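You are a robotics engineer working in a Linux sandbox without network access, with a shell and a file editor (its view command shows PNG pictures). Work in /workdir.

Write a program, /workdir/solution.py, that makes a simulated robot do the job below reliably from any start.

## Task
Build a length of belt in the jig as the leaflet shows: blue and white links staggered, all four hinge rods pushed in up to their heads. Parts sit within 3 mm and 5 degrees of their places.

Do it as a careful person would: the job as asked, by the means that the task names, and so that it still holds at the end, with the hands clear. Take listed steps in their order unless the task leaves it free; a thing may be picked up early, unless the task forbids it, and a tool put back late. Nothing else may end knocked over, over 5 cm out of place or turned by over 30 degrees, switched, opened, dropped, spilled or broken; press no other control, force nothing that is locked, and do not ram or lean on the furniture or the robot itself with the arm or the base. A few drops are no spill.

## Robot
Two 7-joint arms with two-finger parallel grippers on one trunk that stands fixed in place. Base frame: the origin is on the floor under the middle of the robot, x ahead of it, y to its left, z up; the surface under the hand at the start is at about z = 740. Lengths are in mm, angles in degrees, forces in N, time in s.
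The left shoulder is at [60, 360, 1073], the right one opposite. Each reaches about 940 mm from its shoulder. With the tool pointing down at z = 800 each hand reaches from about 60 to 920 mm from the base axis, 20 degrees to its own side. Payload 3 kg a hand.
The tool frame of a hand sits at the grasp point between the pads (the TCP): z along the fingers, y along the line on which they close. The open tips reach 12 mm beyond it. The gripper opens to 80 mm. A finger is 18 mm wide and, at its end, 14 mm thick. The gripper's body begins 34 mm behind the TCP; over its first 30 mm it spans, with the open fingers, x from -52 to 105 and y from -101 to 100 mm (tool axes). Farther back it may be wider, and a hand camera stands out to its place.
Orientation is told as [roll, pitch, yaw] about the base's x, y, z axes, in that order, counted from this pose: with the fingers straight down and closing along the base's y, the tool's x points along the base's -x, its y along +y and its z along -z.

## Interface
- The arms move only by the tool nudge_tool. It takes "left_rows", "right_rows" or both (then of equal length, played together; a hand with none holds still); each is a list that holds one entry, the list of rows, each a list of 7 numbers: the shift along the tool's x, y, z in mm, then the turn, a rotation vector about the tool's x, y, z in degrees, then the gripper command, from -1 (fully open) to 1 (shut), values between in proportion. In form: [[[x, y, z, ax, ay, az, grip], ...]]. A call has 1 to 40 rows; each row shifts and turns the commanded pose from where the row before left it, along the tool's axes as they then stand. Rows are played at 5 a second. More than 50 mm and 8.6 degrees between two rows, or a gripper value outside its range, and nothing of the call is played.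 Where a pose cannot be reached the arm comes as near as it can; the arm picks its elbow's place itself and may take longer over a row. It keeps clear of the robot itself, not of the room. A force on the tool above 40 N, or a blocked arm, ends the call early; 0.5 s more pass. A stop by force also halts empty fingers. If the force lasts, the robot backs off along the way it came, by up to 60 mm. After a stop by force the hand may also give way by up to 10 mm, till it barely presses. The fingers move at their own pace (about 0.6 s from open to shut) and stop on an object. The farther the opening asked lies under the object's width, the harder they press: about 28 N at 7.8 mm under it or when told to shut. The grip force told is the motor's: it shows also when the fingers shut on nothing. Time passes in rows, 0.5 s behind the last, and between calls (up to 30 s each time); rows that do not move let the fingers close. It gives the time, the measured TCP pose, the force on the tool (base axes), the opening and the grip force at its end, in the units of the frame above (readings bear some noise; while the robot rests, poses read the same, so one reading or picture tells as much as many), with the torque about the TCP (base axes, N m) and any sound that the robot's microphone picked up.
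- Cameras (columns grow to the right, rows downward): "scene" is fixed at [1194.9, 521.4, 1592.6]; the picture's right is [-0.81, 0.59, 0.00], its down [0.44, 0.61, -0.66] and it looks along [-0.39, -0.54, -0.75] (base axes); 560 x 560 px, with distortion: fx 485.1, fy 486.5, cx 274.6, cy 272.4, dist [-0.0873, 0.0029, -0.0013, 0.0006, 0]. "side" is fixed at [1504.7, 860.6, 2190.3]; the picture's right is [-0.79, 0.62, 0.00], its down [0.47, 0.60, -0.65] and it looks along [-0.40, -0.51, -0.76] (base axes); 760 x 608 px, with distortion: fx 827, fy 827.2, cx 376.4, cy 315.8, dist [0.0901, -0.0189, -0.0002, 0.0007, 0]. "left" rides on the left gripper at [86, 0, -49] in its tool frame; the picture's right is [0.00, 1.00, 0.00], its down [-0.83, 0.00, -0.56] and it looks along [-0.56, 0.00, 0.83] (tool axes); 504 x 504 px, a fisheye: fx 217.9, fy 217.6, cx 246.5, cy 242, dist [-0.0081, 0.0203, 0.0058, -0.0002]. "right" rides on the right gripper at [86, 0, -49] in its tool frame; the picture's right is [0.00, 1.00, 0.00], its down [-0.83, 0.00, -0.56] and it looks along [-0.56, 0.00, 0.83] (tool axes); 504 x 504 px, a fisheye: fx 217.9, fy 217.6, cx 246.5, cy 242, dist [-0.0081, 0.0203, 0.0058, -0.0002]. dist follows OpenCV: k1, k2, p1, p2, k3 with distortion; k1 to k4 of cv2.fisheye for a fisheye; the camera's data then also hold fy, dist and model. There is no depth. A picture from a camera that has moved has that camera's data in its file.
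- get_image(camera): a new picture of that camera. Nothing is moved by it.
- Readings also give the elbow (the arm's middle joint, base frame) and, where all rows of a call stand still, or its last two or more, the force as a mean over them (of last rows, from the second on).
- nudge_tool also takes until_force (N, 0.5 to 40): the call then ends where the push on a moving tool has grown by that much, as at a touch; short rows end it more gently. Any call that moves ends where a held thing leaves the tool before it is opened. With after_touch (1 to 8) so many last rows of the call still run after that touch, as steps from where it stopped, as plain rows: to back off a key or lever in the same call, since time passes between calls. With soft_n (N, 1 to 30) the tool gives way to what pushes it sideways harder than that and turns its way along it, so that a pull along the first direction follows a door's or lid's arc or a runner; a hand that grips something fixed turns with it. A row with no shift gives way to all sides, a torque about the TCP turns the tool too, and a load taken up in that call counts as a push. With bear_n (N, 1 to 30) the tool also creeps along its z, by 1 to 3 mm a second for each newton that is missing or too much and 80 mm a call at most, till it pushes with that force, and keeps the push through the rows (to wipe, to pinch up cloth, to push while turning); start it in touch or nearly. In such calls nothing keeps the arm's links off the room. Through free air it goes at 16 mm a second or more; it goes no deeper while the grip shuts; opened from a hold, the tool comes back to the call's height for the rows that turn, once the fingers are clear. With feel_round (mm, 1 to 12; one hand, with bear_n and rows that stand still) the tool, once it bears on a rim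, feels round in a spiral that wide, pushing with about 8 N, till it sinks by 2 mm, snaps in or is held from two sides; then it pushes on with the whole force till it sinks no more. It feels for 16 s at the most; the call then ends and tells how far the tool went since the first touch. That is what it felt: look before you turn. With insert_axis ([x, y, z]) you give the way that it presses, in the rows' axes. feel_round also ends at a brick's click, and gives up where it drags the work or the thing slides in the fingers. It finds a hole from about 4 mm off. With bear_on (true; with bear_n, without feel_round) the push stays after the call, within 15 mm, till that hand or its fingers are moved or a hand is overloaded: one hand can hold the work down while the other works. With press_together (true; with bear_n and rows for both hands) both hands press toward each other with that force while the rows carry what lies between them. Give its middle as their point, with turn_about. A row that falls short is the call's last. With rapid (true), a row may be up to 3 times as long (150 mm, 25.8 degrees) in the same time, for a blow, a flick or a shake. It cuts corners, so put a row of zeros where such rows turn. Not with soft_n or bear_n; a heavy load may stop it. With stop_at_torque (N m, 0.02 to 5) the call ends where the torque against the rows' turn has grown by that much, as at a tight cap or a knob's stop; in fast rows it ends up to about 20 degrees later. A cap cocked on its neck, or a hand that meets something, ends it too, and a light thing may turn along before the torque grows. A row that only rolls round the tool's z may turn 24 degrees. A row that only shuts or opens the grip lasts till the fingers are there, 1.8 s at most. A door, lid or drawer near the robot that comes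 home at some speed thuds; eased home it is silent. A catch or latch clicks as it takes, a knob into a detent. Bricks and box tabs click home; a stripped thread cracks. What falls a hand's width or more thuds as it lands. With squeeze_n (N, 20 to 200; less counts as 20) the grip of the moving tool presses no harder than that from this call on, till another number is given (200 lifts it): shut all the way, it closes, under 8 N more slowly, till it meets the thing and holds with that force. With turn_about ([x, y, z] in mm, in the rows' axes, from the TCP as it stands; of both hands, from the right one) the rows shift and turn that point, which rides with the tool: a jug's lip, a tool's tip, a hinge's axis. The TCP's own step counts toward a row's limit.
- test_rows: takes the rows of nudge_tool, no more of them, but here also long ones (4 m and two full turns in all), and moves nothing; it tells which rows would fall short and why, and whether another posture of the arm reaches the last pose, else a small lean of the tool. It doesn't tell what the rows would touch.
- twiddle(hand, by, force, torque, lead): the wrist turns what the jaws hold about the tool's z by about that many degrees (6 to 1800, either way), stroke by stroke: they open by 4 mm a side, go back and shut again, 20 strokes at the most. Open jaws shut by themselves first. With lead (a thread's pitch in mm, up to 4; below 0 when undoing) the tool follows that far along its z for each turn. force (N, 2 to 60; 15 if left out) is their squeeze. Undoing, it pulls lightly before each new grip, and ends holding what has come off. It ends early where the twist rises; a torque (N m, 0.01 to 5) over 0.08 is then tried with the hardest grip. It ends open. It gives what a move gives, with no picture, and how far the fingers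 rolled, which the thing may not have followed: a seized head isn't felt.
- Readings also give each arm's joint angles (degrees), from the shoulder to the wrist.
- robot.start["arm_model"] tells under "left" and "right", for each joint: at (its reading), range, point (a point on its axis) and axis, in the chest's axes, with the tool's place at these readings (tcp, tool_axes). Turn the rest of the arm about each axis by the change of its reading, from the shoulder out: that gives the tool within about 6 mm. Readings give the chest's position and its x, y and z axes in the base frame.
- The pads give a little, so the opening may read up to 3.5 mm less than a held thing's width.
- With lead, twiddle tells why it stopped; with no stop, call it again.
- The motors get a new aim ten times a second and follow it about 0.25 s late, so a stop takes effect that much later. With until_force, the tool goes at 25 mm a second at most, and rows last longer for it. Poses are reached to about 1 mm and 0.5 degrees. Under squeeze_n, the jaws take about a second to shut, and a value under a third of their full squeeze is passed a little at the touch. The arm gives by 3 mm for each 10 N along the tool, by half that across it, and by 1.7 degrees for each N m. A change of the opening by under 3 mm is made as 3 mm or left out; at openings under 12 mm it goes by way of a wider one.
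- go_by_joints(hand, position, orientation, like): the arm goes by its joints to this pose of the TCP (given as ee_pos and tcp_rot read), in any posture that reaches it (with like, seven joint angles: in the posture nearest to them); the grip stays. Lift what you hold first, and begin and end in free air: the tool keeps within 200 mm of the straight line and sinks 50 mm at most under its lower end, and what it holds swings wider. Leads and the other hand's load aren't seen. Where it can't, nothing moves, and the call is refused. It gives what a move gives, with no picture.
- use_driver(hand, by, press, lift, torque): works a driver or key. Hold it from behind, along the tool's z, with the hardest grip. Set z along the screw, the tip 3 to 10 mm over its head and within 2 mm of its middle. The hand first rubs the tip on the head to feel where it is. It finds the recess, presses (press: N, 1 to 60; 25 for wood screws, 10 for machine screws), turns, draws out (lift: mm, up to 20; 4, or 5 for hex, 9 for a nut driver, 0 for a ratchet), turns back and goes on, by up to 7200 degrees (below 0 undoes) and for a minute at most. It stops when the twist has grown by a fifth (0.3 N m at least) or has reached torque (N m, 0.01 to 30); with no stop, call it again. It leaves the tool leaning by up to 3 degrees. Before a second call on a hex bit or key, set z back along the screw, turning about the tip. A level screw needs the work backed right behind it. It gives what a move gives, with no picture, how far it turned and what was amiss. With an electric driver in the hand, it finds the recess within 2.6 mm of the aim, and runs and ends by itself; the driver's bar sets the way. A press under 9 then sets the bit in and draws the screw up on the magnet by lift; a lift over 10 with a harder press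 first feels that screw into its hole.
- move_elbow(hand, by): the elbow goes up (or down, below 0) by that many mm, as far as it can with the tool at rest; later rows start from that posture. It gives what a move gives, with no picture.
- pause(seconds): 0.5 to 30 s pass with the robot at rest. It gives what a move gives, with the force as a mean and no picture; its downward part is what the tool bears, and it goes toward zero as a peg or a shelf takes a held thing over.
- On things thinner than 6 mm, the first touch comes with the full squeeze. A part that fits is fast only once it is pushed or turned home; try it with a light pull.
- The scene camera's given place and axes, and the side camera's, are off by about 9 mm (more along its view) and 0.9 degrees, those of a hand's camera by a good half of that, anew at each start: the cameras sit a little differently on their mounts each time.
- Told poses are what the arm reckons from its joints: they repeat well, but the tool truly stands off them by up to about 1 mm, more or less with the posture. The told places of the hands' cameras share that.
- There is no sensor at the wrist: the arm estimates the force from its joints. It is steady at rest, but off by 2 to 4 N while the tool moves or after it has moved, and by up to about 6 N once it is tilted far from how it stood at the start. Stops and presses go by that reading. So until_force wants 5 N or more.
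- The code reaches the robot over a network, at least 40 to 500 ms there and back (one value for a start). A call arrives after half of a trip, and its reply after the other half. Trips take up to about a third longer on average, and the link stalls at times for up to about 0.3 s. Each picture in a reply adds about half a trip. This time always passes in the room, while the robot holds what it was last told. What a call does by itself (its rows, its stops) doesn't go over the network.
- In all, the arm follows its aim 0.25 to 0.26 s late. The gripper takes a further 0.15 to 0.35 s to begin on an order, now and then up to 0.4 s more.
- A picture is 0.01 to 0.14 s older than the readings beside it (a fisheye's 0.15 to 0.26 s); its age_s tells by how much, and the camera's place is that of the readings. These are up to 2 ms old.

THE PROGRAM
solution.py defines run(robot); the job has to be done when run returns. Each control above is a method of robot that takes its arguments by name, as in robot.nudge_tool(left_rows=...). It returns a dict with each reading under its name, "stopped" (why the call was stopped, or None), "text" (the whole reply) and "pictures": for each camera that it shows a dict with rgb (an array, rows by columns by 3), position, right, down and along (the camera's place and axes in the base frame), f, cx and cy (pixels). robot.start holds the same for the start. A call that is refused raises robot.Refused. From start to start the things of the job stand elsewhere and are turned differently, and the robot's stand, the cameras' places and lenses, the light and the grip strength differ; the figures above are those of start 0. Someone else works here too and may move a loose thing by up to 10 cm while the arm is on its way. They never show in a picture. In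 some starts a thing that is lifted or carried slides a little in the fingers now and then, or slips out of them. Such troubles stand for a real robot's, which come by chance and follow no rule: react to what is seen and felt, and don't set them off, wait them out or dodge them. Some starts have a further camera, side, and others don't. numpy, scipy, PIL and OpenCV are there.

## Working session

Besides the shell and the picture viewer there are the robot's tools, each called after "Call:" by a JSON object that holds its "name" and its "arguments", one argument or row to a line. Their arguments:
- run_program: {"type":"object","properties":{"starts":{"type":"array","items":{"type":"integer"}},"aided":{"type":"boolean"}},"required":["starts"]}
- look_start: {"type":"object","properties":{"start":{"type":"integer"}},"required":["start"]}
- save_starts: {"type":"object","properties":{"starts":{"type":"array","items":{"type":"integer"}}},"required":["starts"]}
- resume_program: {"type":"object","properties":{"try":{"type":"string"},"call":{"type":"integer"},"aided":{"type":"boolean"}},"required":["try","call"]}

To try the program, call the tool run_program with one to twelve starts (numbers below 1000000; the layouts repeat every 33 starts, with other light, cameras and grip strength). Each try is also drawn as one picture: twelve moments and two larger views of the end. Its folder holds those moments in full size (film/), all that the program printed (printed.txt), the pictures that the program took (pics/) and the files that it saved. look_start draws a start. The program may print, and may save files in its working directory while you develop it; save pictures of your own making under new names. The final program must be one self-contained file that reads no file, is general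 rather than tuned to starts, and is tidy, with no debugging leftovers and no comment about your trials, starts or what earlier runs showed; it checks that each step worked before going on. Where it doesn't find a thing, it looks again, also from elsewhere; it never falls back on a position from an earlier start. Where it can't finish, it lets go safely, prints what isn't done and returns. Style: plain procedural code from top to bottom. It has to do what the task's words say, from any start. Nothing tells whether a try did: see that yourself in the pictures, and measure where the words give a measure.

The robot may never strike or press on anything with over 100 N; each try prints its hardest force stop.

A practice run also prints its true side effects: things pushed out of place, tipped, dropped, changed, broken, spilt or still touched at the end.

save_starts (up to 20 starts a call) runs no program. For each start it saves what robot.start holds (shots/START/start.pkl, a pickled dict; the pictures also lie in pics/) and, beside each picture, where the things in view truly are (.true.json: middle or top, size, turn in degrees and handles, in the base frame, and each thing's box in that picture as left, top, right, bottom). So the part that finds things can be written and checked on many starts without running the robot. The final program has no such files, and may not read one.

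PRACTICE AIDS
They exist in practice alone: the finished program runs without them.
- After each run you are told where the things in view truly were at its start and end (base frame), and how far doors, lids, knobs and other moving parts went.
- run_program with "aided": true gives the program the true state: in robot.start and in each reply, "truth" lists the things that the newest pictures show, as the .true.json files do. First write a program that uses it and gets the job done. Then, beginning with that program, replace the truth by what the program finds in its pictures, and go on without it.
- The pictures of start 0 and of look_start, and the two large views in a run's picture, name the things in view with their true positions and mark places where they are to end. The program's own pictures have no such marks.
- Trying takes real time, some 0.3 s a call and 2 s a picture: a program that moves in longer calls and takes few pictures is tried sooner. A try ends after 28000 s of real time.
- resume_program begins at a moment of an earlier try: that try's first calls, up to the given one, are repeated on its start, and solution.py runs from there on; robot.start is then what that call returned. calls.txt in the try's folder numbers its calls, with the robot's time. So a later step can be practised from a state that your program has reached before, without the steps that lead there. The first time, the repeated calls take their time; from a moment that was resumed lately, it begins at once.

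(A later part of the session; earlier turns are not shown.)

```bash
cd /workdir/dev; ls; wc -l p?_*.py; cat build.py; cat p4_task.py
```

```text
bak10
bak5
bak6
bak7
bak8
bak9
base.py
build.py
f196_0.png
f196_diff.png
f196_hand.png
fit.py
geo.py
h_droop.py
h_drop.py
h_flip.py
h_move.py
h_over.py
h_res.py
layouts.pkl
mkset.py
mkset2.py
mont.py
off.py
p1_vision.py
p2_arm.py
p3_robot.py
p4_task.py
p9_debug.py
qset.pkl
rodset.pkl
rodset.py
rodview.py
rset.pkl
s193.png
s193b.png
s205.png
show.py
t_awk.py
t_blue.py
t_cal.py
t_dbg.py
t_f2.py
t_f3.py
t_f4.py
t_f5.py
t_f6.py
t_fal.py
t_far.py
t_feat.py
t_find.py
t_flip.py
t_fp.py
t_gbj.py
t_grip.py
t_ik.py
t_j.py
t_kin.py
t_leaf.py
t_map.py
t_mock.py
t_ov.py
t_ov2.py
t_ov3.py
t_ov4.py
t_ov5.py
t_over.py
t_p2.py
t_p3.py
t_p4.py
t_plan.py
t_prof.py
t_push.py
t_q.py
t_r.py
t_r2.py
t_r3.py
t_rod.py
t_top.py
t_tr.py
t_wh.py
t_x.py
  545 p1_vision.py
  378 p2_arm.py
  305 p3_robot.py
  490 p4_task.py
   59 p9_debug.py
 1777 total
import sys
final=len(sys.argv)>1 and sys.argv[1]=='final'
s=''.join(open(f'/workdir/dev/{p}.py').read() for p in ['p1_vision','p2_arm','p3_robot','p4_task'])
if final: s=''.join(l for l in s.splitlines(True) if not l.rstrip().endswith('#DBG'))
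else: s+=open('/workdir/dev/p9_debug.py').read()
if len(sys.argv)>1 and not final: s+=open(f'/workdir/dev/{sys.argv[1]}.py').read()
compile(s,'solution.py','exec'); open('/workdir/solution.py','w').write(s); print(len(s.splitlines()),'lines')


# ---------------------------------------------------------------- handling the parts

# What the fingers read on a link's rib, across an overturned link and on a rod's head.
GRIP_WIDTHS = {"blue": (3.5, 9), "white": (3.5, 9), "white on end": (3.5, 9), "white on back": (45, 52),
               "white on rib": (45, 52), "blue on back": (25, 53), "blue on rib": (25, 53), "rod": (9, 13.5)}


def forget(cell, part):
    cell.loose = [other for other in cell.loose if other is not part]


def surroundings(cell, but=None):
    return screens(cell) + [(part.kind, part.pose) for part in cell.loose if part is not but]


def look_about(cell, hand, kind, middle):
    """Looks for a lacking part near this point from three sides: on the bench, then on top of the other things."""
    views = []
    for twist in (-40, -130, 50):
        if kind in lacking(cell):
            views.append(look_at(cell, hand, np.r_[middle[:2], TABLE + 15], 190, twist))
            take_stock(cell, views[-1:])
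    if kind in lacking(cell):
        others = surroundings(cell)
        solids = [place(pose, corners) for name, pose in others if name != "leaflet"
                  for corners in SHAPES[name]["solids"]]
        ground = relief(solids + [place(pose, BOUNDS["rest"]) for _, pose in cell.rests])
        finds = find_overturned(views, kind, others)
        if not any(quality > 0.6 for _, _, quality in finds):
            finds.append((kind, *find_fallen(views, kind, middle, ground, others)))
        kind, pose, quality = max(finds, key=lambda find: find[2])
        FALLEN.append(dict(views=[view["number"] for view in views], kind=needed_as(kind), middle=middle, others=others, rests=cell.rests, call=len(CALLS), found=(pose, quality)))  #DBG
        log(cell, hand, "FALLEN", kind, quality, *([] if pose is None else [pose[:3, 3], yaw_of(pose), tilt_of(pose)]))  #DBG
        if quality > 0.5:
            cell.loose.append(SimpleNamespace(kind=kind, pose=pose, score=quality, misses=0))


def find_again(cell, hand, part):
    """Looks for a part that is not where it was: nearby, then all over the bench."""
    log(cell, hand, "FIND AGAIN", part.kind, part.pose[:3, 3])  #DBG
    forget(cell, part)
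    look_about(cell, hand, needed_as(part.kind), place(part.pose, BOUNDS[part.kind].mean(0)))
    survey(cell)


def close_fit(cell, view, part):
    """The pose of a loose part in a close picture, and the quality of the fit."""
    others, rod = surroundings(cell, part), part.kind == "rod"
    poses = [part.pose @ flat(0, 0, 0, turn) for turn in (0, -4, 4, -8, 8)]
    if rod:
        poses += [pose @ flat(8 - ROD_TIP, 0, 0, 180) for pose in poses]
    radius = 12 if rod else 6 if part.pose[2, 3] > TABLE + 3 else 28
    level = best_fit([view], part.kind, poses, radius, others, ROLLING if rod else LEVEL)
    aslant = fit([view], part.kind, level[0], TUMBLING if rod else LOOSE, others)
    mark(cell, view, part.kind, (aslant if level[1] < min(0.55, aslant[1] - 0.1) else level)[0])  #DBG
    log(cell, view["hand"], "close", part.kind, level[0][:3, 3], yaw_of(level[0]), "moved", apart(level[0], part.pose), level[1], "aslant", (inv(level[0]) @ aslant[0])[:3, 3], turn_of(inv(level[0]) @ aslant[0]), aslant[1])  #DBG
    return aslant if level[1] < min(0.55, aslant[1] - 0.1) else level


def let_go(cell, hand, opening=None):
    """Opens the fingers, unless told otherwise just enough to free what they hold, and lifts the hand."""
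    set_fingers(cell, hand, opening or max(cell.reading[hand + "_opening"] + 10, 22))
    rise(cell, hand, 45)


def pick_up(cell, part, plan):
    """Looks at the part from just above it and grips it; tells whether the hand holds it."""
    hand = plan.hand
    cell.opening[hand] = max(plan.opening, 44)
    part.misses += 1
    if not travel(cell, hand, raised(plan.start @ plan.grip, 45), [plan.start @ plan.grip], part):
        return False
    pose, quality = close_fit(cell, look(cell, hand), part)
    if quality < 0.5 or part.misses > 4:
        cell.doubted.append(part)
        find_again(cell, hand, part)
        return False
    start, shifted, part.pose = pose @ inv(part.pose) @ plan.start, apart(pose, part.pose), pose
    if shifted > 10:
        return False
    cell.opening[hand] = plan.opening
    settle(cell, hand, start @ flat(0, 0, 35 if part.kind in OVERTURNED else 19) @ plan.grip, 0.7)
    left = creep(cell, hand, start @ plan.grip)
    log(cell, hand, "down", left, measured(cell, hand)[:3, 3] - (start @ plan.grip)[:3, 3])  #DBG
    if left < 3.5 and GRIP_WIDTHS[part.kind][0] < set_fingers(cell, hand, 0) < GRIP_WIDTHS[part.kind][1]:
        log(cell, hand, "gripped", cell.reading[hand + "_opening"], cell.reading[hand + "_grasp_force"], cell.reading[hand + "_wrist_force"])  #DBG
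        part.grip, part.misses = plan.hold, 0
        return True
    log(cell, hand, "MISSED", cell.reading[hand + "_opening"])  #DBG
    MISSED.append(start @ plan.grip)
    let_go(cell, hand, plan.opening)
    return False


def carry(cell, hand, part, goal, work):
    """Carries the held part to the goal, or as low over it as is clear; tells whether it got there."""
    for repeat in range(3):
        if holding(cell, hand):
            if travel(cell, hand, goal @ part.grip, [pose @ part.grip for pose in work], part):
                return holding(cell, hand)
            set_fingers(cell, hand, 0)
    return False


def see_in_hand(cell, view, part):
    """Measures how the part sits in the fingers, for it may have slid; tells whether it is seen there."""
    pose = view["tool"] @ inv(part.grip)
    if part.kind == "rod":
        view = dict(view, gripper=gripper_planes(18))
        poses = [tipped_as_seen(view, pose @ flat(0, 0, up)) for up in (0, -3, -6, 3)]
        near = fit([view], "rod", poses[0], (1, 1, 1, 0.01, 0.01, 0.7))
        far = near if near[1] > 0.45 else best_fit([view], "rod", poses, 9, (), (2, 1, 2, 0.01, 0.01, 0.7), 4)
    else:
        poses = [pose @ frame((0, 0, rib), (0, tip, 0)) @ flat(0, 0, -21)
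                 for rib in (21, 17) for tip in range(-24, 25, 4)]
        near = fit([view], part.kind, pose, (3, 1.5, 2, 1.5, 3, 1.5))
        far = near if near[1] > 0.6 else best_fit([view], part.kind, poses, 14, (), LOOSE, 5)
    found, quality = far if far[1] > near[1] + 0.1 else near
    if part.kind == "rod":
        found = tipped_as_seen(view, found)
    mark(cell, view, part.kind, found)  #DBG
    log(cell, view["hand"], "in hand", part.kind, (inv(pose) @ found)[:3, 3], turn_of(inv(pose) @ found), near[1], far[1])  #DBG
    if quality < (0.25 if part.kind == "rod" else 0.35):        # glare may hide much of a rod's shaft
        return False
    part.grip = inv(found) @ view["tool"]
    return holding(cell, view["hand"])


def set_down(cell, hand, part, spot):
    """Sets the held part down on this spot; where it has tipped or got elsewhere, it is looked for."""
    upright = part.kind not in OVERTURNED
    if carry(cell, hand, part, raised(spot, 36), [spot]):
        if upright:
            see_in_hand(cell, look(cell, hand), part)
        settle(cell, hand, raised(spot, 12) @ part.grip, 1)
    if holding(cell, hand):
        creep(cell, hand, raised(cell.aim[hand], (spot @ part.grip)[2, 3] - 1 - cell.aim[hand][2, 3]))
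    part.pose = measured(cell, hand) @ inv(part.grip)
    placed = upright and holding(cell, hand) and apart(part.pose, spot) < 4
    log(cell, hand, "set down" if placed else "LOST", part.kind, part.pose[:3, 3], place(inv(cell.jig), part.pose[:3, 3]))  #DBG
    let_go(cell, hand)
    if placed:
        part.pose = spot
    else:
        find_again(cell, hand, part)


# ---------------------------------------------------------------- the links

def lay_link(cell, hand, part, end):
    """Lowers the held link into the jig, steering by the link and the jig in one picture; tells whether it is in."""
    if not carry(cell, hand, part, raised(end, 36), [end]):
        return False
    blocked = 0
    for attempt in range(7):
        view = look(cell, hand)
        if blocked == 2 or not see_in_hand(cell, view, part):
            break
        jig = jig_in(cell, view, [(part.kind, view["tool"] @ inv(part.grip))])
        goal = jig @ inv(cell.jig) @ end @ part.grip
        off = apart(view["tool"], raised(goal, 18))
        if off > 6:
            move(cell, hand, raised(goal, max(view["tool"][2, 3] - goal[2, 3], 18)), still=0)
            if creep(cell, hand, raised(goal, 18), 12, 5) > 5:
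                break
        if settle(cell, hand, raised(goal, 18)) and off < 2:
            creep(cell, hand, raised(goal, -0.3), 7, 2)
            log(cell, hand, "lowered", measured(cell, hand)[:3, 3] - goal[:3, 3], cell.reading[hand + "_wrist_force"])  #DBG
            if holding(cell, hand) and measured(cell, hand)[2, 3] - goal[2, 3] < 2:
                cell.opening[hand] = 16
                move(cell, hand, raised(cell.aim[hand], 0.9), still=4)      # so that the fingers don't drag the link
                rise(cell, hand, 45)
                return True
            blocked += 1
            move(cell, hand, raised(goal, 18), 5)
    return False


def seated(cell, view, jig, k):
    """Whether the picture shows a link lying properly in place k."""
    kind, x, y = LINK_PLACES[k]
    goal = jig @ flat(x, y, 0)
    pose, quality = fit([view], kind, goal, (2, 2, 2, 2, 2, 2), screens(cell, goal))
    error = inv(goal) @ pose
    mark(cell, view, kind, pose)  #DBG
    log(cell, view["hand"], "SEAT", k, error[:3, 3], turn_of(error), quality)  #DBG
    return quality > 0.45 and norm(error[:3, 3]) < 2.8 and norm(turn_of(error)) < 4


def check_links(cell, hand, places, twists):
    """Looks at laid links from one side after another; one that is not seen in its place counts as loose again."""
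    for twist in twists:
        if places:
            middle = place(cell.jig, [(*LINK_PLACES[k][1:], 14) for k in places]).mean(0)
            view = look_at(cell, hand, middle, 130, twist) if twist else look(cell, hand)
            jig = jig_in(cell, view)
            places = [k for k in places if not seated(cell, view, jig, k)]
    for k in places:
        cell.laid.remove(k)
        kind, x, y = LINK_PLACES[k]
        find_again(cell, hand, SimpleNamespace(kind=kind, pose=cell.jig @ flat(x, y, 0)))


def check_belt(cell):
    """Looks whether the laid links that no rod holds yet are still in their places."""
    free = [k for k in cell.laid if all(abs(LINK_PLACES[k][2] - y) > PITCH for y in cell.gaps)]
    check_links(cell, cell.last_hand, free, (-40, -130, 50))


def choose_link(cell, k):
    """The link to handle next and its plan; one that lies awkwardly is first brought to a better spot."""
    kind, x, y = LINK_PLACES[k]
    links = [part for part in cell.loose if part.kind in CELLS]
    fallen = [part for part in links if part.pose[2, 3] > TABLE + 3][:1]
    goal, solids = cell.jig @ flat(x, y, 0), obstacles(cell, *fallen)
    for part in fallen or links:
        astray = part.kind in OVERTURNED or (fallen and part.kind != kind)
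        if astray or plan_transfers([part.pose], part.pose, solids)[0].cost > 140:
            plan = plan_fetch(part.kind, part.pose, cell.jig, cell.jig, obstacles(cell, part))
            if plan.cost < np.inf:
                return part, plan
    links = [part for part in fallen or links if part.kind == kind]
    *plans, ideal = plan_transfers([part.pose for part in links] + [goal], goal, solids)
    ranks = [plan.cost + 5 * part.misses - 20 * part.score for part, plan in zip(links, plans)]
    for part, plan in ((links[n], plans[n]) for n in np.argsort(ranks)):
        if plan.cost > ideal.cost + 50:
            plan = cheapest([plan, plan_fetch(kind, part.pose, goal, cell.jig, obstacles(cell, part))])
        if plan.cost < np.inf:
            return part, plan
    return None, None


def lay_next_link(cell):
    """One go at the first empty place; tells whether there was a link to try."""
    k = min(set(range(len(LINK_PLACES))) - set(cell.laid))
    part, plan = choose_link(cell, k)
    if part is None:
        return False
    hand = cell.last_hand = plan.hand
    log(cell, hand, "PLAN", k, part.kind, part.pose[:3, 3], "cost", plan.cost, turn_of(plan.grip @ DOWN), plan.grip[0, 3], "to", plan.end[:3, 3])  #DBG
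    if not pick_up(cell, part, plan):
        return True
    if plan.end[2, 3] < TABLE + JIG_HEIGHT / 2:
        set_down(cell, hand, part, plan.end)
    elif lay_link(cell, hand, part, plan.end):
        forget(cell, part)
        cell.laid.append(k)
        check_links(cell, hand, [k], (None, -40, -130))
    else:
        blocked, solids, link = holding(cell, hand), obstacles(cell, part), measured(cell, hand) @ inv(part.grip)
        spots = free_spots(part.kind, link, plan.end, cell.jig, solids)
        set_down(cell, hand, part, best_spot(hand, measured(cell, hand), part.grip, spots, solids)[0])
        if blocked:
            check_belt(cell)
    return True


# ---------------------------------------------------------------- the rods

# Where a rod's tip butts against a knuckle, the rod is tried again, turned by these angles about its head.
PECKS = [(0, 0), (0, 0), (-1, 0), (1, 0), (0, 1), (0, -1), (-1, 1), (-1, -1), (1, 1), (1, -1), (-2, 0), (2, 0)]


def tip_hidden(view, part):
    """Whether the held rod droops so far that the camera looks straight along it and its head may hide its tip."""
    log(SimpleNamespace(reading=dict(clock=0)), view["hand"], "eye over rod", place(part.grip @ inv(view["tool"]), view["eye"][:3, 3]))  #DBG
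    return place(part.grip @ inv(view["tool"]), view["eye"][:3, 3])[2] < 15


def level_rod(cell, hand, part, hinge, taken):
    """Turns a drooping rod back to how it was taken, by leaning the hand while the rod's tip rests on the bench."""
    start = raised(hinge @ flat(ROD_TIP + 18, 0, 0), 7)
    dip = np.degrees(np.arcsin((start[2, 3] - TABLE - 3) / (ROD_TIP * start[2, 2])))
    part.grip = taken
    move(cell, hand, frame((start @ taken - cell.aim[hand])[:3, 3]) @ cell.aim[hand], 6, 0)
    creep(cell, hand, start @ frame(turn=(0, -dip, 0)) @ taken, 12, 2)
    log(cell, hand, "LEVELLED", dip, turn_of(inv(start) @ measured(cell, hand) @ inv(taken)), cell.reading[hand + "_wrist_force"], cell.reading[hand + "_opening"])  #DBG
    move(cell, hand, start @ taken, 4)


def line_up(cell, hand, part, hinge, taken):
    """Sets the held rod on the hinge line, its tip just before the belt; gives that line as the camera sees it."""
    levelled = False
    for repeat in range(6):
        view = look(cell, hand)
        found = see_in_hand(cell, view, part)
        if holding(cell, hand) and not levelled and (not found or tip_hidden(view, part)):
            level_rod(cell, hand, part, hinge, taken)
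            levelled = True
            continue
        if not found:
            return None
        seen = jig_in(cell, view) @ inv(cell.jig) @ hinge
        tip = place(inv(seen) @ view["tool"] @ inv(part.grip), (-ROD_TIP, 0, 0))
        log(cell, hand, "tip", tip)  #DBG
        if tip[0] > 8:
            move(cell, hand, seen @ flat(ROD_TIP + tip[0], 0, 0) @ part.grip, still=0)
        settle(cell, hand, seen @ flat(ROD_TIP, 0, 0) @ part.grip, 0.4)
        if norm(tip) < 2:
            break
    return seen


def inside_belt(view, part):
    """Whether the far half of the held rod is out of sight, as it is in the hinge but not on top of the belt."""
    return shaft_seen(view, view["tool"] @ inv(part.grip), [flat(x, 0, 0) for x in range(-150, -110, 4)]).mean() < 0


def thread_rod(cell, hand, part, hinge):
    """Feeds the held rod more than half-way into the hinge; gives how far it then sticks out, or None."""
    if not carry(cell, hand, part, hinge @ flat(ROD_TIP + 18, 0, 0), [hinge @ flat(x, 0, 0) for x in THREADING]):
        return None
    gap, seen, taken = ROD_TIP, hinge, part.grip
    for peck in PECKS:
        if gap == ROD_TIP:
            seen = line_up(cell, hand, part, hinge, taken)
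        if seen is None or not holding(cell, hand):
            break
        grip = frame(turn=(0, *peck)) @ part.grip
        settle(cell, hand, seen @ flat(gap, 0, 0) @ grip, 0.4)
        gap = LET_GO + creep(cell, hand, seen @ flat(LET_GO, 0, 0) @ grip, 9, 2.5)
        log(cell, hand, "threading", peck, gap, (inv(seen) @ measured(cell, hand) @ inv(grip))[:3, 3], cell.reading[hand + "_wrist_force"])  #DBG
        far_enough = gap < LET_GO + 20 and holding(cell, hand)
        if far_enough and inside_belt(look(cell, hand), part):
            return gap
        log(cell, hand, "NOT IN", far_enough)  #DBG
        gap = ROD_TIP if far_enough or gap > ROD_TIP - 20 else gap + 12
        move(cell, hand, seen @ flat(gap, 0, 0) @ grip, 4)
    if holding(cell, hand) and gap < ROD_TIP:
        move(cell, hand, seen @ flat(ROD_TIP, 0, 0) @ part.grip, 5)
    return None


def measure_rod(cell, hand, y):
    """Looks how far the rod at this hinge sticks out, and notes it; tells whether there is one."""
    head = place(cell.jig, (ROD_HOME + cell.gaps.pop(y, 60), y, 7))
    for twist in (None, -40, -130, 50):
        view = look_at(cell, hand, head, 120, twist) if twist else look(cell, hand)
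        hinge = jig_in(cell, view) @ flat(ROD_HOME, y, 7)
        poses = [hinge @ frame((gap, 0, -sag * (gap + 50) / 57), (0, sag, 0))
                 for gap in np.arange(-4, ROD_TIP - 15, 3) for sag in (0, 1.5)[:1 + (gap > 40)]]
        pose, quality = best_fit([view], "rod", poses, 1, screens(cell), (5, 1, 1, 0.01, 0.5, 0.5), 5)
        mark(cell, view, "rod", pose)  #DBG
        log(cell, hand, "ROD GAP", y, (inv(hinge) @ pose)[:3, 3], quality)  #DBG
        if quality > 0.45:
            cell.gaps[y] = (inv(hinge) @ pose)[0, 3]
            return True
    return False


def start_rod(cell, y):
    """One go at putting a rod into this hinge, a fallen one first; tells whether there was a rod to try."""
    hinge, rods = cell.jig @ flat(ROD_HOME, y, 7), [part for part in cell.loose if part.kind == "rod"]
    plan = cheapest(plan_rod([rod], hinge, obstacles(cell, rod)) for rod in rods if not on_rest(rod.pose))
    if plan.cost == np.inf:
        plan = plan_rod(rods, hinge, obstacles(cell))
    if plan.cost == np.inf:
        return False
    hand, part, cell.last_hand = plan.hand, plan.part, plan.hand
    log(cell, hand, "PLAN ROD", y, part.pose[:3, 3], plan.cost, "roll", turn_of(inv(hinge) @ plan.end)[0], turn_of(HALF_TURN @ plan.grip @ DOWN))  #DBG
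    if not pick_up(cell, part, plan):
        return True
    gap = thread_rod(cell, hand, part, plan.end)
    if gap is None and holding(cell, hand):
        set_down(cell, hand, part, part.pose)
        return True
    part.pose = measured(cell, hand) @ inv(part.grip)
    forget(cell, part)
    set_fingers(cell, hand, 24)
    if gap is None:
        rise(cell, hand, 45)
        if not (abs(place(inv(hinge), part.pose[:3, 3]))[1:].max() < 5 and measure_rod(cell, hand, y)):
            find_again(cell, hand, part)
    else:
        move(cell, hand, frame(25 * hinge[:3, 0]) @ cell.aim[hand], 8)
        cell.gaps[y] = gap
    return True


def push_rod(cell, y):
    """Pushes on the head of the rod in this hinge with the shut fingers; tells whether there was a way to try."""
    hinge, first, last = cell.jig @ flat(ROD_HOME, y, 7), cell.gaps[y] + 12, -2.5 - 2 * min(cell.strokes[y], 2)
    choices = list(itertools.product((5, 14, 22, 30), ROLLS, (180, 0)))
    plan = plan_stroke(hinge, first, last, head_push, choices, obstacles(cell), cell.last_hand)
    if plan.cost == np.inf:
        return False
    hand, behind, home = plan.hand, hinge @ flat(first, 0, 0) @ plan.grip, hinge @ flat(last, 0, 0) @ plan.grip
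    cell.opening[hand], cell.last_hand = 0, hand
    if travel(cell, hand, behind, [behind, home]):
        settle(cell, hand, behind, 0.7)
        cell.gaps[y] = max(last + creep(cell, hand, home, 10 + 2 * cell.strokes[y], 2), 0)
        log(cell, hand, "pushed", (inv(hinge) @ measured(cell, hand) @ inv(plan.grip))[:3, 3], cell.reading[hand + "_wrist_force"])  #DBG
        move(cell, hand, frame(15 * hinge[:3, 0]) @ cell.aim[hand], 5, 0)
        rise(cell, hand, 45)
    return True


def draw_rod_back(cell, y):
    """Draws a rod that has jammed back by its head, so that the links settle; tells whether there was a way to try."""
    hinge, first = cell.jig @ flat(ROD_HOME, y, 7), max(cell.gaps[y], 15)
    choices = list(itertools.product((8, 14, 22), ROLLS, [4]))
    plan = plan_stroke(hinge, first, max(LET_GO, first + 20), head_grip, choices, obstacles(cell), cell.last_hand)
    if plan.cost == np.inf:
        return False
    hand, (start, end) = plan.hand, (hinge @ flat(x, 0, 0) @ plan.grip for x in (first, max(LET_GO, first + 20)))
    cell.opening[hand], cell.last_hand = 24, hand
    if travel(cell, hand, raised(start, 25), [start, end]):
        if creep(cell, hand, start) < 3:
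            set_fingers(cell, hand, 0)
            cell.gaps[y] += max(LET_GO - first, 20) - creep(cell, hand, end, 25)
            log(cell, hand, "DRAWN", cell.gaps[y], cell.reading[hand + "_opening"])  #DBG
        let_go(cell, hand, 24)
    return True


def finish_rod(cell, y):
    """One stroke on the rod in this hinge, then a look at it; tells whether there was a way to try."""
    jammed = cell.strokes[y] % 3 == 2 and cell.gaps[y] > 3
    if cell.strokes[y] == 7 or not (draw_rod_back(cell, y) if jammed else push_rod(cell, y)):
        return False
    cell.strokes[y] += 1
    for other in HINGES if len(cell.gaps) == len(HINGES) else [y]:
        head = cell.jig @ flat(ROD_HOME + cell.gaps[other], other, 7)
        if not measure_rod(cell, cell.last_hand, other):
            find_again(cell, cell.last_hand, SimpleNamespace(kind="rod", pose=head))
    return True


# ---------------------------------------------------------------- the job

def open_hinges(cell):
    return [y for y in HINGES if cell.gaps.get(y, ROD_TIP) > 1]


def try_next_step(cell):
    """One go at the first of the leaflet's steps that is not done; tells whether there was a way to try it."""
    y = open_hinges(cell)[0]
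    if len(cell.laid) == len(LINK_PLACES) and y not in cell.gaps:
        check_belt(cell)
    if len(cell.laid) < len(LINK_PLACES):
        return lay_next_link(cell)
    return finish_rod(cell, y) if y in cell.gaps else start_rod(cell, y)


def build_belt(cell):
    """Works through the steps; one that didn't work comes up again, and when it is stuck it surveys the bench anew."""
    surveys = 0
    for attempt in range(60):
        if not open_hinges(cell) or surveys > 3:
            return
        if not try_next_step(cell):
            cell.loose, cell.doubted, surveys = [], [], surveys + 1
            survey(cell)
            for kind in lacking(cell):
                look_about(cell, HANDS[surveys % 2], kind, cell.jig[:3, 3])


def stand_clear(cell):
    """Lowers and lets go of whatever a hand still holds, and parks both hands."""
    for hand in HANDS:
        if holding(cell, hand):
            creep(cell, hand, raised(cell.aim[hand], TABLE + 13 - cell.aim[hand][2, 3]))
            let_go(cell, hand)
    for hand in HANDS:
        park(cell, hand)


def run(robot):
    ARMS.update({hand: read_arm(robot.start, hand) for hand in HANDS})
    cell = SimpleNamespace(robot=robot, reading=robot.start, opening=dict.fromkeys(HANDS, 80), last_hand=HANDS[0],
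                           jig=None, leaflet=None, rests=[], loose=[], doubted=[], laid=[], gaps={},
                           strokes=dict.fromkeys(HINGES, 0))
    cell.aim = {hand: measured(cell, hand) for hand in HANDS}
    cell.told_mount = {hand: inv(cell.aim[hand]) @ camera_pose(robot.start["pictures"][hand]) for hand in HANDS}
    cell.mount = dict(cell.told_mount)
    try:
        if get_bearings(cell):
            build_belt(cell)
        else:
            print("Not done: the jig was not found.")
    except robot.Refused as refusal:
        print("Given up, for the robot refused a move:", refusal)
    stand_clear(cell)
    for k, (kind, _, _) in enumerate(LINK_PLACES):
        if k not in cell.laid:
            print(f"Not done: the {kind} link of row {k // 2 + 1} is not in its place.")
    for y in open_hinges(cell):
        print(f"Not done: the rod behind row {HINGES.index(y) + 1} is not pushed home.")
```

```bash
cd /workdir/dev; cat p3_robot.py
```

```text
# ---------------------------------------------------------------- moving the hands

LOW_THINGS = np.array([[0, 0, 1, -TABLE - 28]])     # a part may lie anywhere on the bench
TALL_THINGS = np.array([[0, 0, 1, -TABLE - 270]])   # and the leaflet may stand anywhere, till it is found


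def measured(cell, hand):
    pose = frame(cell.reading[hand + "_ee_pos"])
    pose[:3, :3] = Rotation.from_euler("xyz", cell.reading[hand + "_tcp_rot"], degrees=True).as_matrix()
    return pose @ DOWN


def apart(a, b):
    """The distance between two poses; a degree counts as a millimetre."""
    return max(norm(a[:3, 3] - b[:3, 3]), norm(turn_of(inv(a) @ b)))


def play(cell, hand, poses, still=2, **limits):
    """Takes the hand through the poses, one a row; tells whether nothing stopped it."""
    poses = np.array([cell.aim[hand], *poses])
    rows = [[*step[:3, 3], *turn_of(step)] for step in inv(poses[:-1]) @ poses[1:]] + [[0] * 6] * still
    rows = [[float(value) for value in row] + [1 - cell.opening[hand] / 40] for row in rows]
    for first in range(0, len(rows), 40):
        cell.reading = cell.robot.nudge_tool(**{hand + "_rows": [rows[first:first + 40]]}, **limits)
        if cell.reading["stopped"] or "out of reach" in cell.reading["text"]:  #DBG
            log(cell, hand, "STOP", (cell.reading["stopped"] or "out of reach")[:70], measured(cell, hand)[:3, 3], poses[-1][:3, 3], cell.reading[hand + "_wrist_force"])  #DBG
        if cell.reading["stopped"]:
            cell.aim[hand] = measured(cell, hand)
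            return False
    fell_short = "out of reach" in cell.reading["text"] and apart(poses[-1], measured(cell, hand)) > 3
    cell.aim[hand] = measured(cell, hand) if fell_short else poses[-1]
    return True


def line(cell, hand, goal, step):
    change = inv(cell.aim[hand]) @ goal
    shift, turn = change[:3, 3], turn_of(change)
    count = int(max(norm(shift) / step, norm(turn) / min(step, 6))) + 1
    return [cell.aim[hand] @ frame(shift * k / count, turn * k / count) for k in range(1, count + 1)]


def move(cell, hand, goal, step=15, still=2):
    return play(cell, hand, line(cell, hand, goal, step), still)


def rise(cell, hand, height):
    return move(cell, hand, raised(cell.aim[hand], height), 8, 0)


def creep(cell, hand, goal, force=8, step=3):
    """A slow, straight move that ends at a touch; gives the distance that is left."""
    play(cell, hand, line(cell, hand, goal, step), 1, until_force=force)
    return norm(goal[:3, 3] - measured(cell, hand)[:3, 3])


def settle(cell, hand, goal, tolerance=0.3):
    """Brings the measured pose onto the goal, against the friction of the joints; tells whether it came close."""
    going = move(cell, hand, goal)
    for repeat in range(5):
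        error = inv(measured(cell, hand)) @ goal
        if not (going and tolerance < apart(error, frame()) < 8):
            break
        going = move(cell, hand, cell.aim[hand] @ frame(0.8 * error[:3, 3], 0.8 * turn_of(error)), still=1)
    log(cell, hand, "settled", repeat, measured(cell, hand)[:3, 3] - goal[:3, 3], turn_of(measured(cell, hand) @ inv(goal)), "aim", cell.aim[hand][:3, 3] - goal[:3, 3])  #DBG
    close = going and apart(measured(cell, hand), goal) < 1.5
    cell.aim[hand] = goal if close else measured(cell, hand)
    return close


def set_fingers(cell, hand, opening):
    """Opens or shuts the fingers; gives the opening that they come to."""
    cell.opening[hand] = opening
    play(cell, hand, [], 4)
    return cell.reading[hand + "_opening"]


def holding(cell, hand):
    return cell.opening[hand] == 0 and cell.reading[hand + "_opening"] > 2.5


def fixtures(cell):
    """What stays where it is: the jig, the leaflet, the belt so far, the rods in it and the rod rest."""
    belt = [(LINK_PLACES[k][0], cell.jig @ flat(*LINK_PLACES[k][1:], 0)) for k in cell.laid]
    rods = [("rod", cell.jig @ flat(ROD_HOME + gap, y, 7)) for y, gap in cell.gaps.items()]
    return [("jig", cell.jig), ("leaflet", cell.leaflet)] + belt + rods + cell.rests


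def obstacles(cell, but=None):
    if cell.leaflet is None:
        return [TALL_THINGS]
    return solids_of(fixtures(cell) + [(part.kind, part.pose) for part in cell.loose if part is not but])


def follow(cell, hand, poses, angles, solids, carried):
    """Goes along a route by the joints, in strides as long as are clear; tells whether nothing stopped it."""
    here = 0
    while here < len(poses) - 1:
        for there in range(min(here + 16, len(poses) - 1), here, -1):
            stride = np.linspace(angles[here], angles[there], 3 * (there - here))
            if lift_needed(hand, stride, solids, carried).max() < 2:
                break
        turns = Rotation.from_matrix((poses[there] @ DOWN)[:3, :3]).as_euler("xyz", degrees=True)
        try:
            cell.reading = cell.robot.go_by_joints(hand=hand, position=poses[there, :3, 3].tolist(),
                                                   orientation=turns.tolist(), like=angles[there].tolist())
            cell.aim[hand] = measured(cell, hand) if cell.reading["stopped"] else poses[there]
            log(cell, hand, "  stride", here, there, len(poses) - 1, measured(cell, hand)[:3, 3] - poses[there, :3, 3], np.array(cell.reading[hand + "_joint angles"]) - angles[there], ("STOP " + cell.reading["stopped"][:70]) if cell.reading["stopped"] else "")  #DBG
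        except cell.robot.Refused:
            import sys; log(cell, hand, "  REFUSED", here, there, poses[there, :3, 3], angles[there], str(sys.exc_info()[1])[:160])  #DBG
            play(cell, hand, [*line(cell, hand, poses[here], 15), *poses[here + 1:there + 1]], 0)
        if cell.reading["stopped"]:
            return False
        here = there
    return True


def travel(cell, hand, goal, work=(), part=None):
    """Brings the hand to the goal, or as low over it as is clear; tells whether nothing stopped it.

    The other hand makes way, and the elbow is set for the poses of the work with the part.
    """
    other = HANDS[hand == "left"]
    if apart(goal, parking(hand)) > 1:
        park(cell, other)
    half, held = cell.opening[hand] / 2 + 17, part if holding(cell, hand) else None
    carried = [box(-10, 10, -half, half, -10, 12)] + ([place(inv(held.grip), UNDERSIDES[held.kind])] if held else [])
    solids = obstacles(cell, held) + [LOW_THINGS]
    swing = min(SWINGS, key=lambda swing: effort(hand, work or [goal], obstacles(cell, part), [swing]).max())
    ends = np.array([cell.reading[hand + "_joint angles"], joints_for(hand, goal[None], swing)[0][0]])
    lift = max(lift_needed(hand, ends, solids, carried)[1], 0)
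    for berth in (16, 8, 0):
        if lift_needed(hand, ends, widened(solids, berth)[:2], carried).max() < 50:
            break
    solids = widened(solids, berth)
    poses, angles = route(hand, station(hand, cell.aim[hand], ends[0]), station(hand, goal, ends[1]), solids, carried)
    log(cell, hand, "travel", goal[:3, 3], yaw_of(goal), "rows", len(poses), "top", poses[:, 2, 3].max(), "swing", swing, "lift", lift, "berth", berth)  #DBG
    return (move(cell, hand, poses[0], 12, 0) and follow(cell, hand, poses, angles, solids, carried)
            and move(cell, hand, raised(goal, min(lift, poses[-1, 2, 3] - goal[2, 3]))))


def parking(hand):
    return tool_at(430, 500 * SIDE[hand], TABLE + 330, -15 * SIDE[hand])


def park(cell, hand):
    for repeat in range(3):
        if apart(cell.aim[hand], parking(hand)) > 20:
            travel(cell, hand, parking(hand))


# ---------------------------------------------------------------- looking

OVERVIEWS = [(500, 290, 0), (770, 230, 0), (420, 180, -100), (640, 450, 0), (700, 170, -130), (400, 480, 60)]


def camera_pose(picture):
    pose = frame(picture["position"])
    pose[:3, :3] = Rotation.from_matrix(np.array([picture[key] for key in ("right", "down", "along")]).T).as_matrix()
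    return pose


def view_of(cell, hand, picture):
    tool = measured(cell, hand)
    return dict(picture, image=picture["rgb"].astype(np.float32), hand=hand, tool=tool, eye=tool @ cell.mount[hand],
                gripper=gripper_planes(cell.reading[hand + "_opening"]), fields={})


def look(cell, hand):
    return view_of(cell, hand, cell.robot.get_image(camera=hand)["pictures"][hand])


def vantage(cell, hand, point, height, twist):
    """A pose within reach from which the hand's camera sees the point from about this height."""
    yaw, towards = heading_of(hand, point) + SIDE[hand] * twist, np.r_[unit((shoulder_of(hand) - point)[:2]), 0]
    choices = list(itertools.product((0, 20, -20, 40, -40), (0, 15), (0, 25, 50, 80, 120, 180), (0, 50, 120, 200)))
    poses = np.array([tool_at(*(point + back * towards + (0, 0, up)), yaw + turn, pitch)
                      for turn, pitch, back, up in choices]) @ frame((0.65 * height - 86, 0, 49 - height))
    angles, misses = joints_for(hand, poses, 0)
    costs = np.minimum(strain(hand, angles, misses), 500) + misses + abs(np.array(choices)) @ (0.5, 0.5, 0.6, 1)
    costs += 4 * np.maximum(lift_needed(hand, angles, obstacles(cell), [box(-10, 10, -57, 57, 0, 12)]) + 30, 0)
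    return poses[costs.argmin()]


def look_at(cell, hand, point, height, twist=-40):
    cell.opening[hand] = 80
    travel(cell, hand, vantage(cell, hand, point, height, twist))
    return look(cell, hand)


def overview(cell, hand, x, y, yaw):
    """A picture from high over the bench, where nothing is in the hand's way."""
    cell.opening[hand] = 80
    travel(cell, hand, tool_at(x, SIDE[hand] * y, TABLE + 325, SIDE[hand] * yaw))
    return look(cell, hand)


def screens(cell, but=None):
    """The fixed things that may hide a part."""
    return [(kind, pose) for kind, pose in fixtures(cell) if kind in SHAPES and (but is None or apart(pose, but) > 10)]


def jig_in(cell, view, others=()):
    """The jig's pose as this picture shows it, if it shows enough of it; else its known pose."""
    others = screens(cell, cell.jig) + list(others)
    pose, quality = max((fit([view], "jig", raised(cell.jig, height), (2, 2, 1.5, 0.2, 0.2, 0.4), others)
                         for height in (0, -1.5, 1.5)), key=lambda entry: entry[1])
    mark(cell, view, "jig", pose)  #DBG
    log(cell, view["hand"], "  jig", (inv(cell.jig) @ pose)[:3, 3], turn_of(inv(cell.jig) @ pose), quality)  #DBG
    return pose if quality > 0.4 else cell.jig


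def calibrate(cell, views, doubt):
    """Finds how the cameras sit on the hands and where the jig is, from pictures of the jig."""
    sightings, others, freedom = [], [("leaflet", cell.leaflet)], (5, 5, 5, 1, 1, 2)
    for view in views:
        pose, quality = max((best_fit([view], "jig", [raised(cell.jig, height)], 1.5 * doubt, others, freedom)
                             for height in np.linspace(-doubt, doubt, 9)), key=lambda entry: entry[1])
        pose, quality = fit([view], "jig", pose, freedom, others)
        log(cell, view["hand"], "sighting", pose[:3, 3], quality)  #DBG
        if quality > 0.4 and in_sight(view, place(pose, SHAPES["jig"]["points"]), others).mean() > 0.6:
            sightings.append((view, inv(view["eye"]) @ pose))

    def unpack(values):
        mounts = {hand: cell.told_mount[hand] @ frame(*change)
                  for hand, change in zip(HANDS, values[:12].reshape(2, 2, 3))}
        return mounts, flat(values[12], values[13], TABLE + JIG_HEIGHT, values[14])

    def errors(values):
        mounts, jig = unpack(values)
        terms = [values[:12] / np.tile((5, 5, 5, 0.5, 0.5, 0.5), 2)]
        for view, seen in sightings:
            miss, far = inv(jig) @ view["tool"] @ mounts[view["hand"]] @ seen, (norm(seen[:3, 3]) / 300) ** 2
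            terms += [miss[:3, 3] / (0.4 + 0.5 * far), turn_of(miss) / (0.12 + 0.12 * far)]
        return np.concatenate(terms)

    solution = least_squares(errors, np.r_[np.zeros(12), cell.jig[:2, 3], yaw_of(cell.jig)], loss="soft_l1")
    cell.mount, cell.jig = unpack(solution.x)
    log(cell, "", "calibrated", solution.x, "rms", np.sqrt(np.mean(solution.fun[12:] ** 2)))  #DBG
    for view in views:
        view["eye"] = view["tool"] @ cell.mount[view["hand"]]


def overlaps(a, b):
    """Whether two finds take up the same room, so that only one of them can be real."""
    cores = [place(part.pose, [(-x, 0, 0) for x in range(0, 160, 10)] if part.kind == "rod" else
                   [(x, 0, 7) for x in np.linspace(-1, 1, 7) * (12.5 * CELLS[part.kind] - 15)]) for part in (a, b)]
    return norm((cores[0][:, None] - cores[1])[..., :2], axis=2).min() < (14 if "rod" in (a.kind, b.kind) else 32)


def lacking(cell):
    """The kinds of part of which fewer are known than are still needed."""
    needed = [kind for k, (kind, _, _) in enumerate(LINK_PLACES) if k not in cell.laid]
    needed += ["rod" for y in HINGES if y not in cell.gaps]
    known = [needed_as(part.kind) for part in cell.loose]
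    return [kind for kind in ("blue", "rod", "white") if known.count(kind) < needed.count(kind)]


def take_stock(cell, views):
    """Adds the lacking parts that these pictures show on the bench to those that are known."""
    for kind in lacking(cell):
        finds, others = [], screens(cell)
        for view in views:
            found = find_rods(view, others) if kind == "rod" else find_links(view, kind, TABLE, others)
            finds += [(quality - norm(pose[:3, 3] - view["eye"][:3, 3]) / 2000, pose) for pose, quality in found]
        for score, pose in sorted(finds, key=lambda find: -find[0]):
            part = SimpleNamespace(kind=kind, pose=pose, score=score, misses=0)
            doubted = [other for other in cell.doubted if other.kind == kind and apart(other.pose, pose) < 10]
            if (kind in lacking(cell) and not doubted and not any(overlaps(part, known) for known in cell.loose)
                    and room_at(solids_of(fixtures(cell)[:2]), pose[:3, 3] + (0, 0, 3)) > 3):
                cell.loose.append(part)
                log(cell, "", "found", kind, pose[:3, 3], yaw_of(pose), score)  #DBG


def survey(cell, overviews=OVERVIEWS):
    """Looks over the bench, from one place after another, till no part is lacking."""
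    for first, hand in itertools.product(range(0, len(overviews), 2), HANDS):
        for x, y, yaw in overviews[first:first + 2]:
            if lacking(cell):
                take_stock(cell, [overview(cell, hand, x, y, yaw)])


def get_bearings(cell):
    """Finds the jig and the leaflet, calibrates the cameras and finds the parts; tells whether the jig was found."""
    views = [view_of(cell, hand, cell.reading["pictures"][hand]) for hand in HANDS]
    for first in range(0, len(OVERVIEWS), 2):
        views += [overview(cell, hand, *spot) for hand in HANDS for spot in OVERVIEWS[first:first + 2]]
        jig, quality = find_jig(views)
        if quality > 0.4:
            break
    else:
        return False
    cell.jig = flat(*jig[:2, 3], TABLE + JIG_HEIGHT, yaw_of(jig))
    cell.leaflet = find_leaflet(views, cell.jig)
    log(cell, "", "jig", jig[:3, 3], yaw_of(jig), quality, "leaflet", cell.leaflet[:3, 3], yaw_of(cell.leaflet))  #DBG
    close = [look_at(cell, hand, cell.jig[:3, 3], 150, twist) for hand in HANDS[::-1] for twist in (60, -40, -140)]
    for doubt in (16, 4):
        calibrate(cell, views + close, doubt)
    cell.leaflet = find_leaflet(views, cell.jig)
    log(cell, "", "leaflet", cell.leaflet[:3, 3], yaw_of(cell.leaflet))  #DBG
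    take_stock(cell, views[2:] + close[1::3])
    survey(cell, OVERVIEWS[2:])
    cell.rests = [("rest", part.pose) for part in cell.loose if part.kind == "rod" and on_rest(part.pose)]
    return True
```

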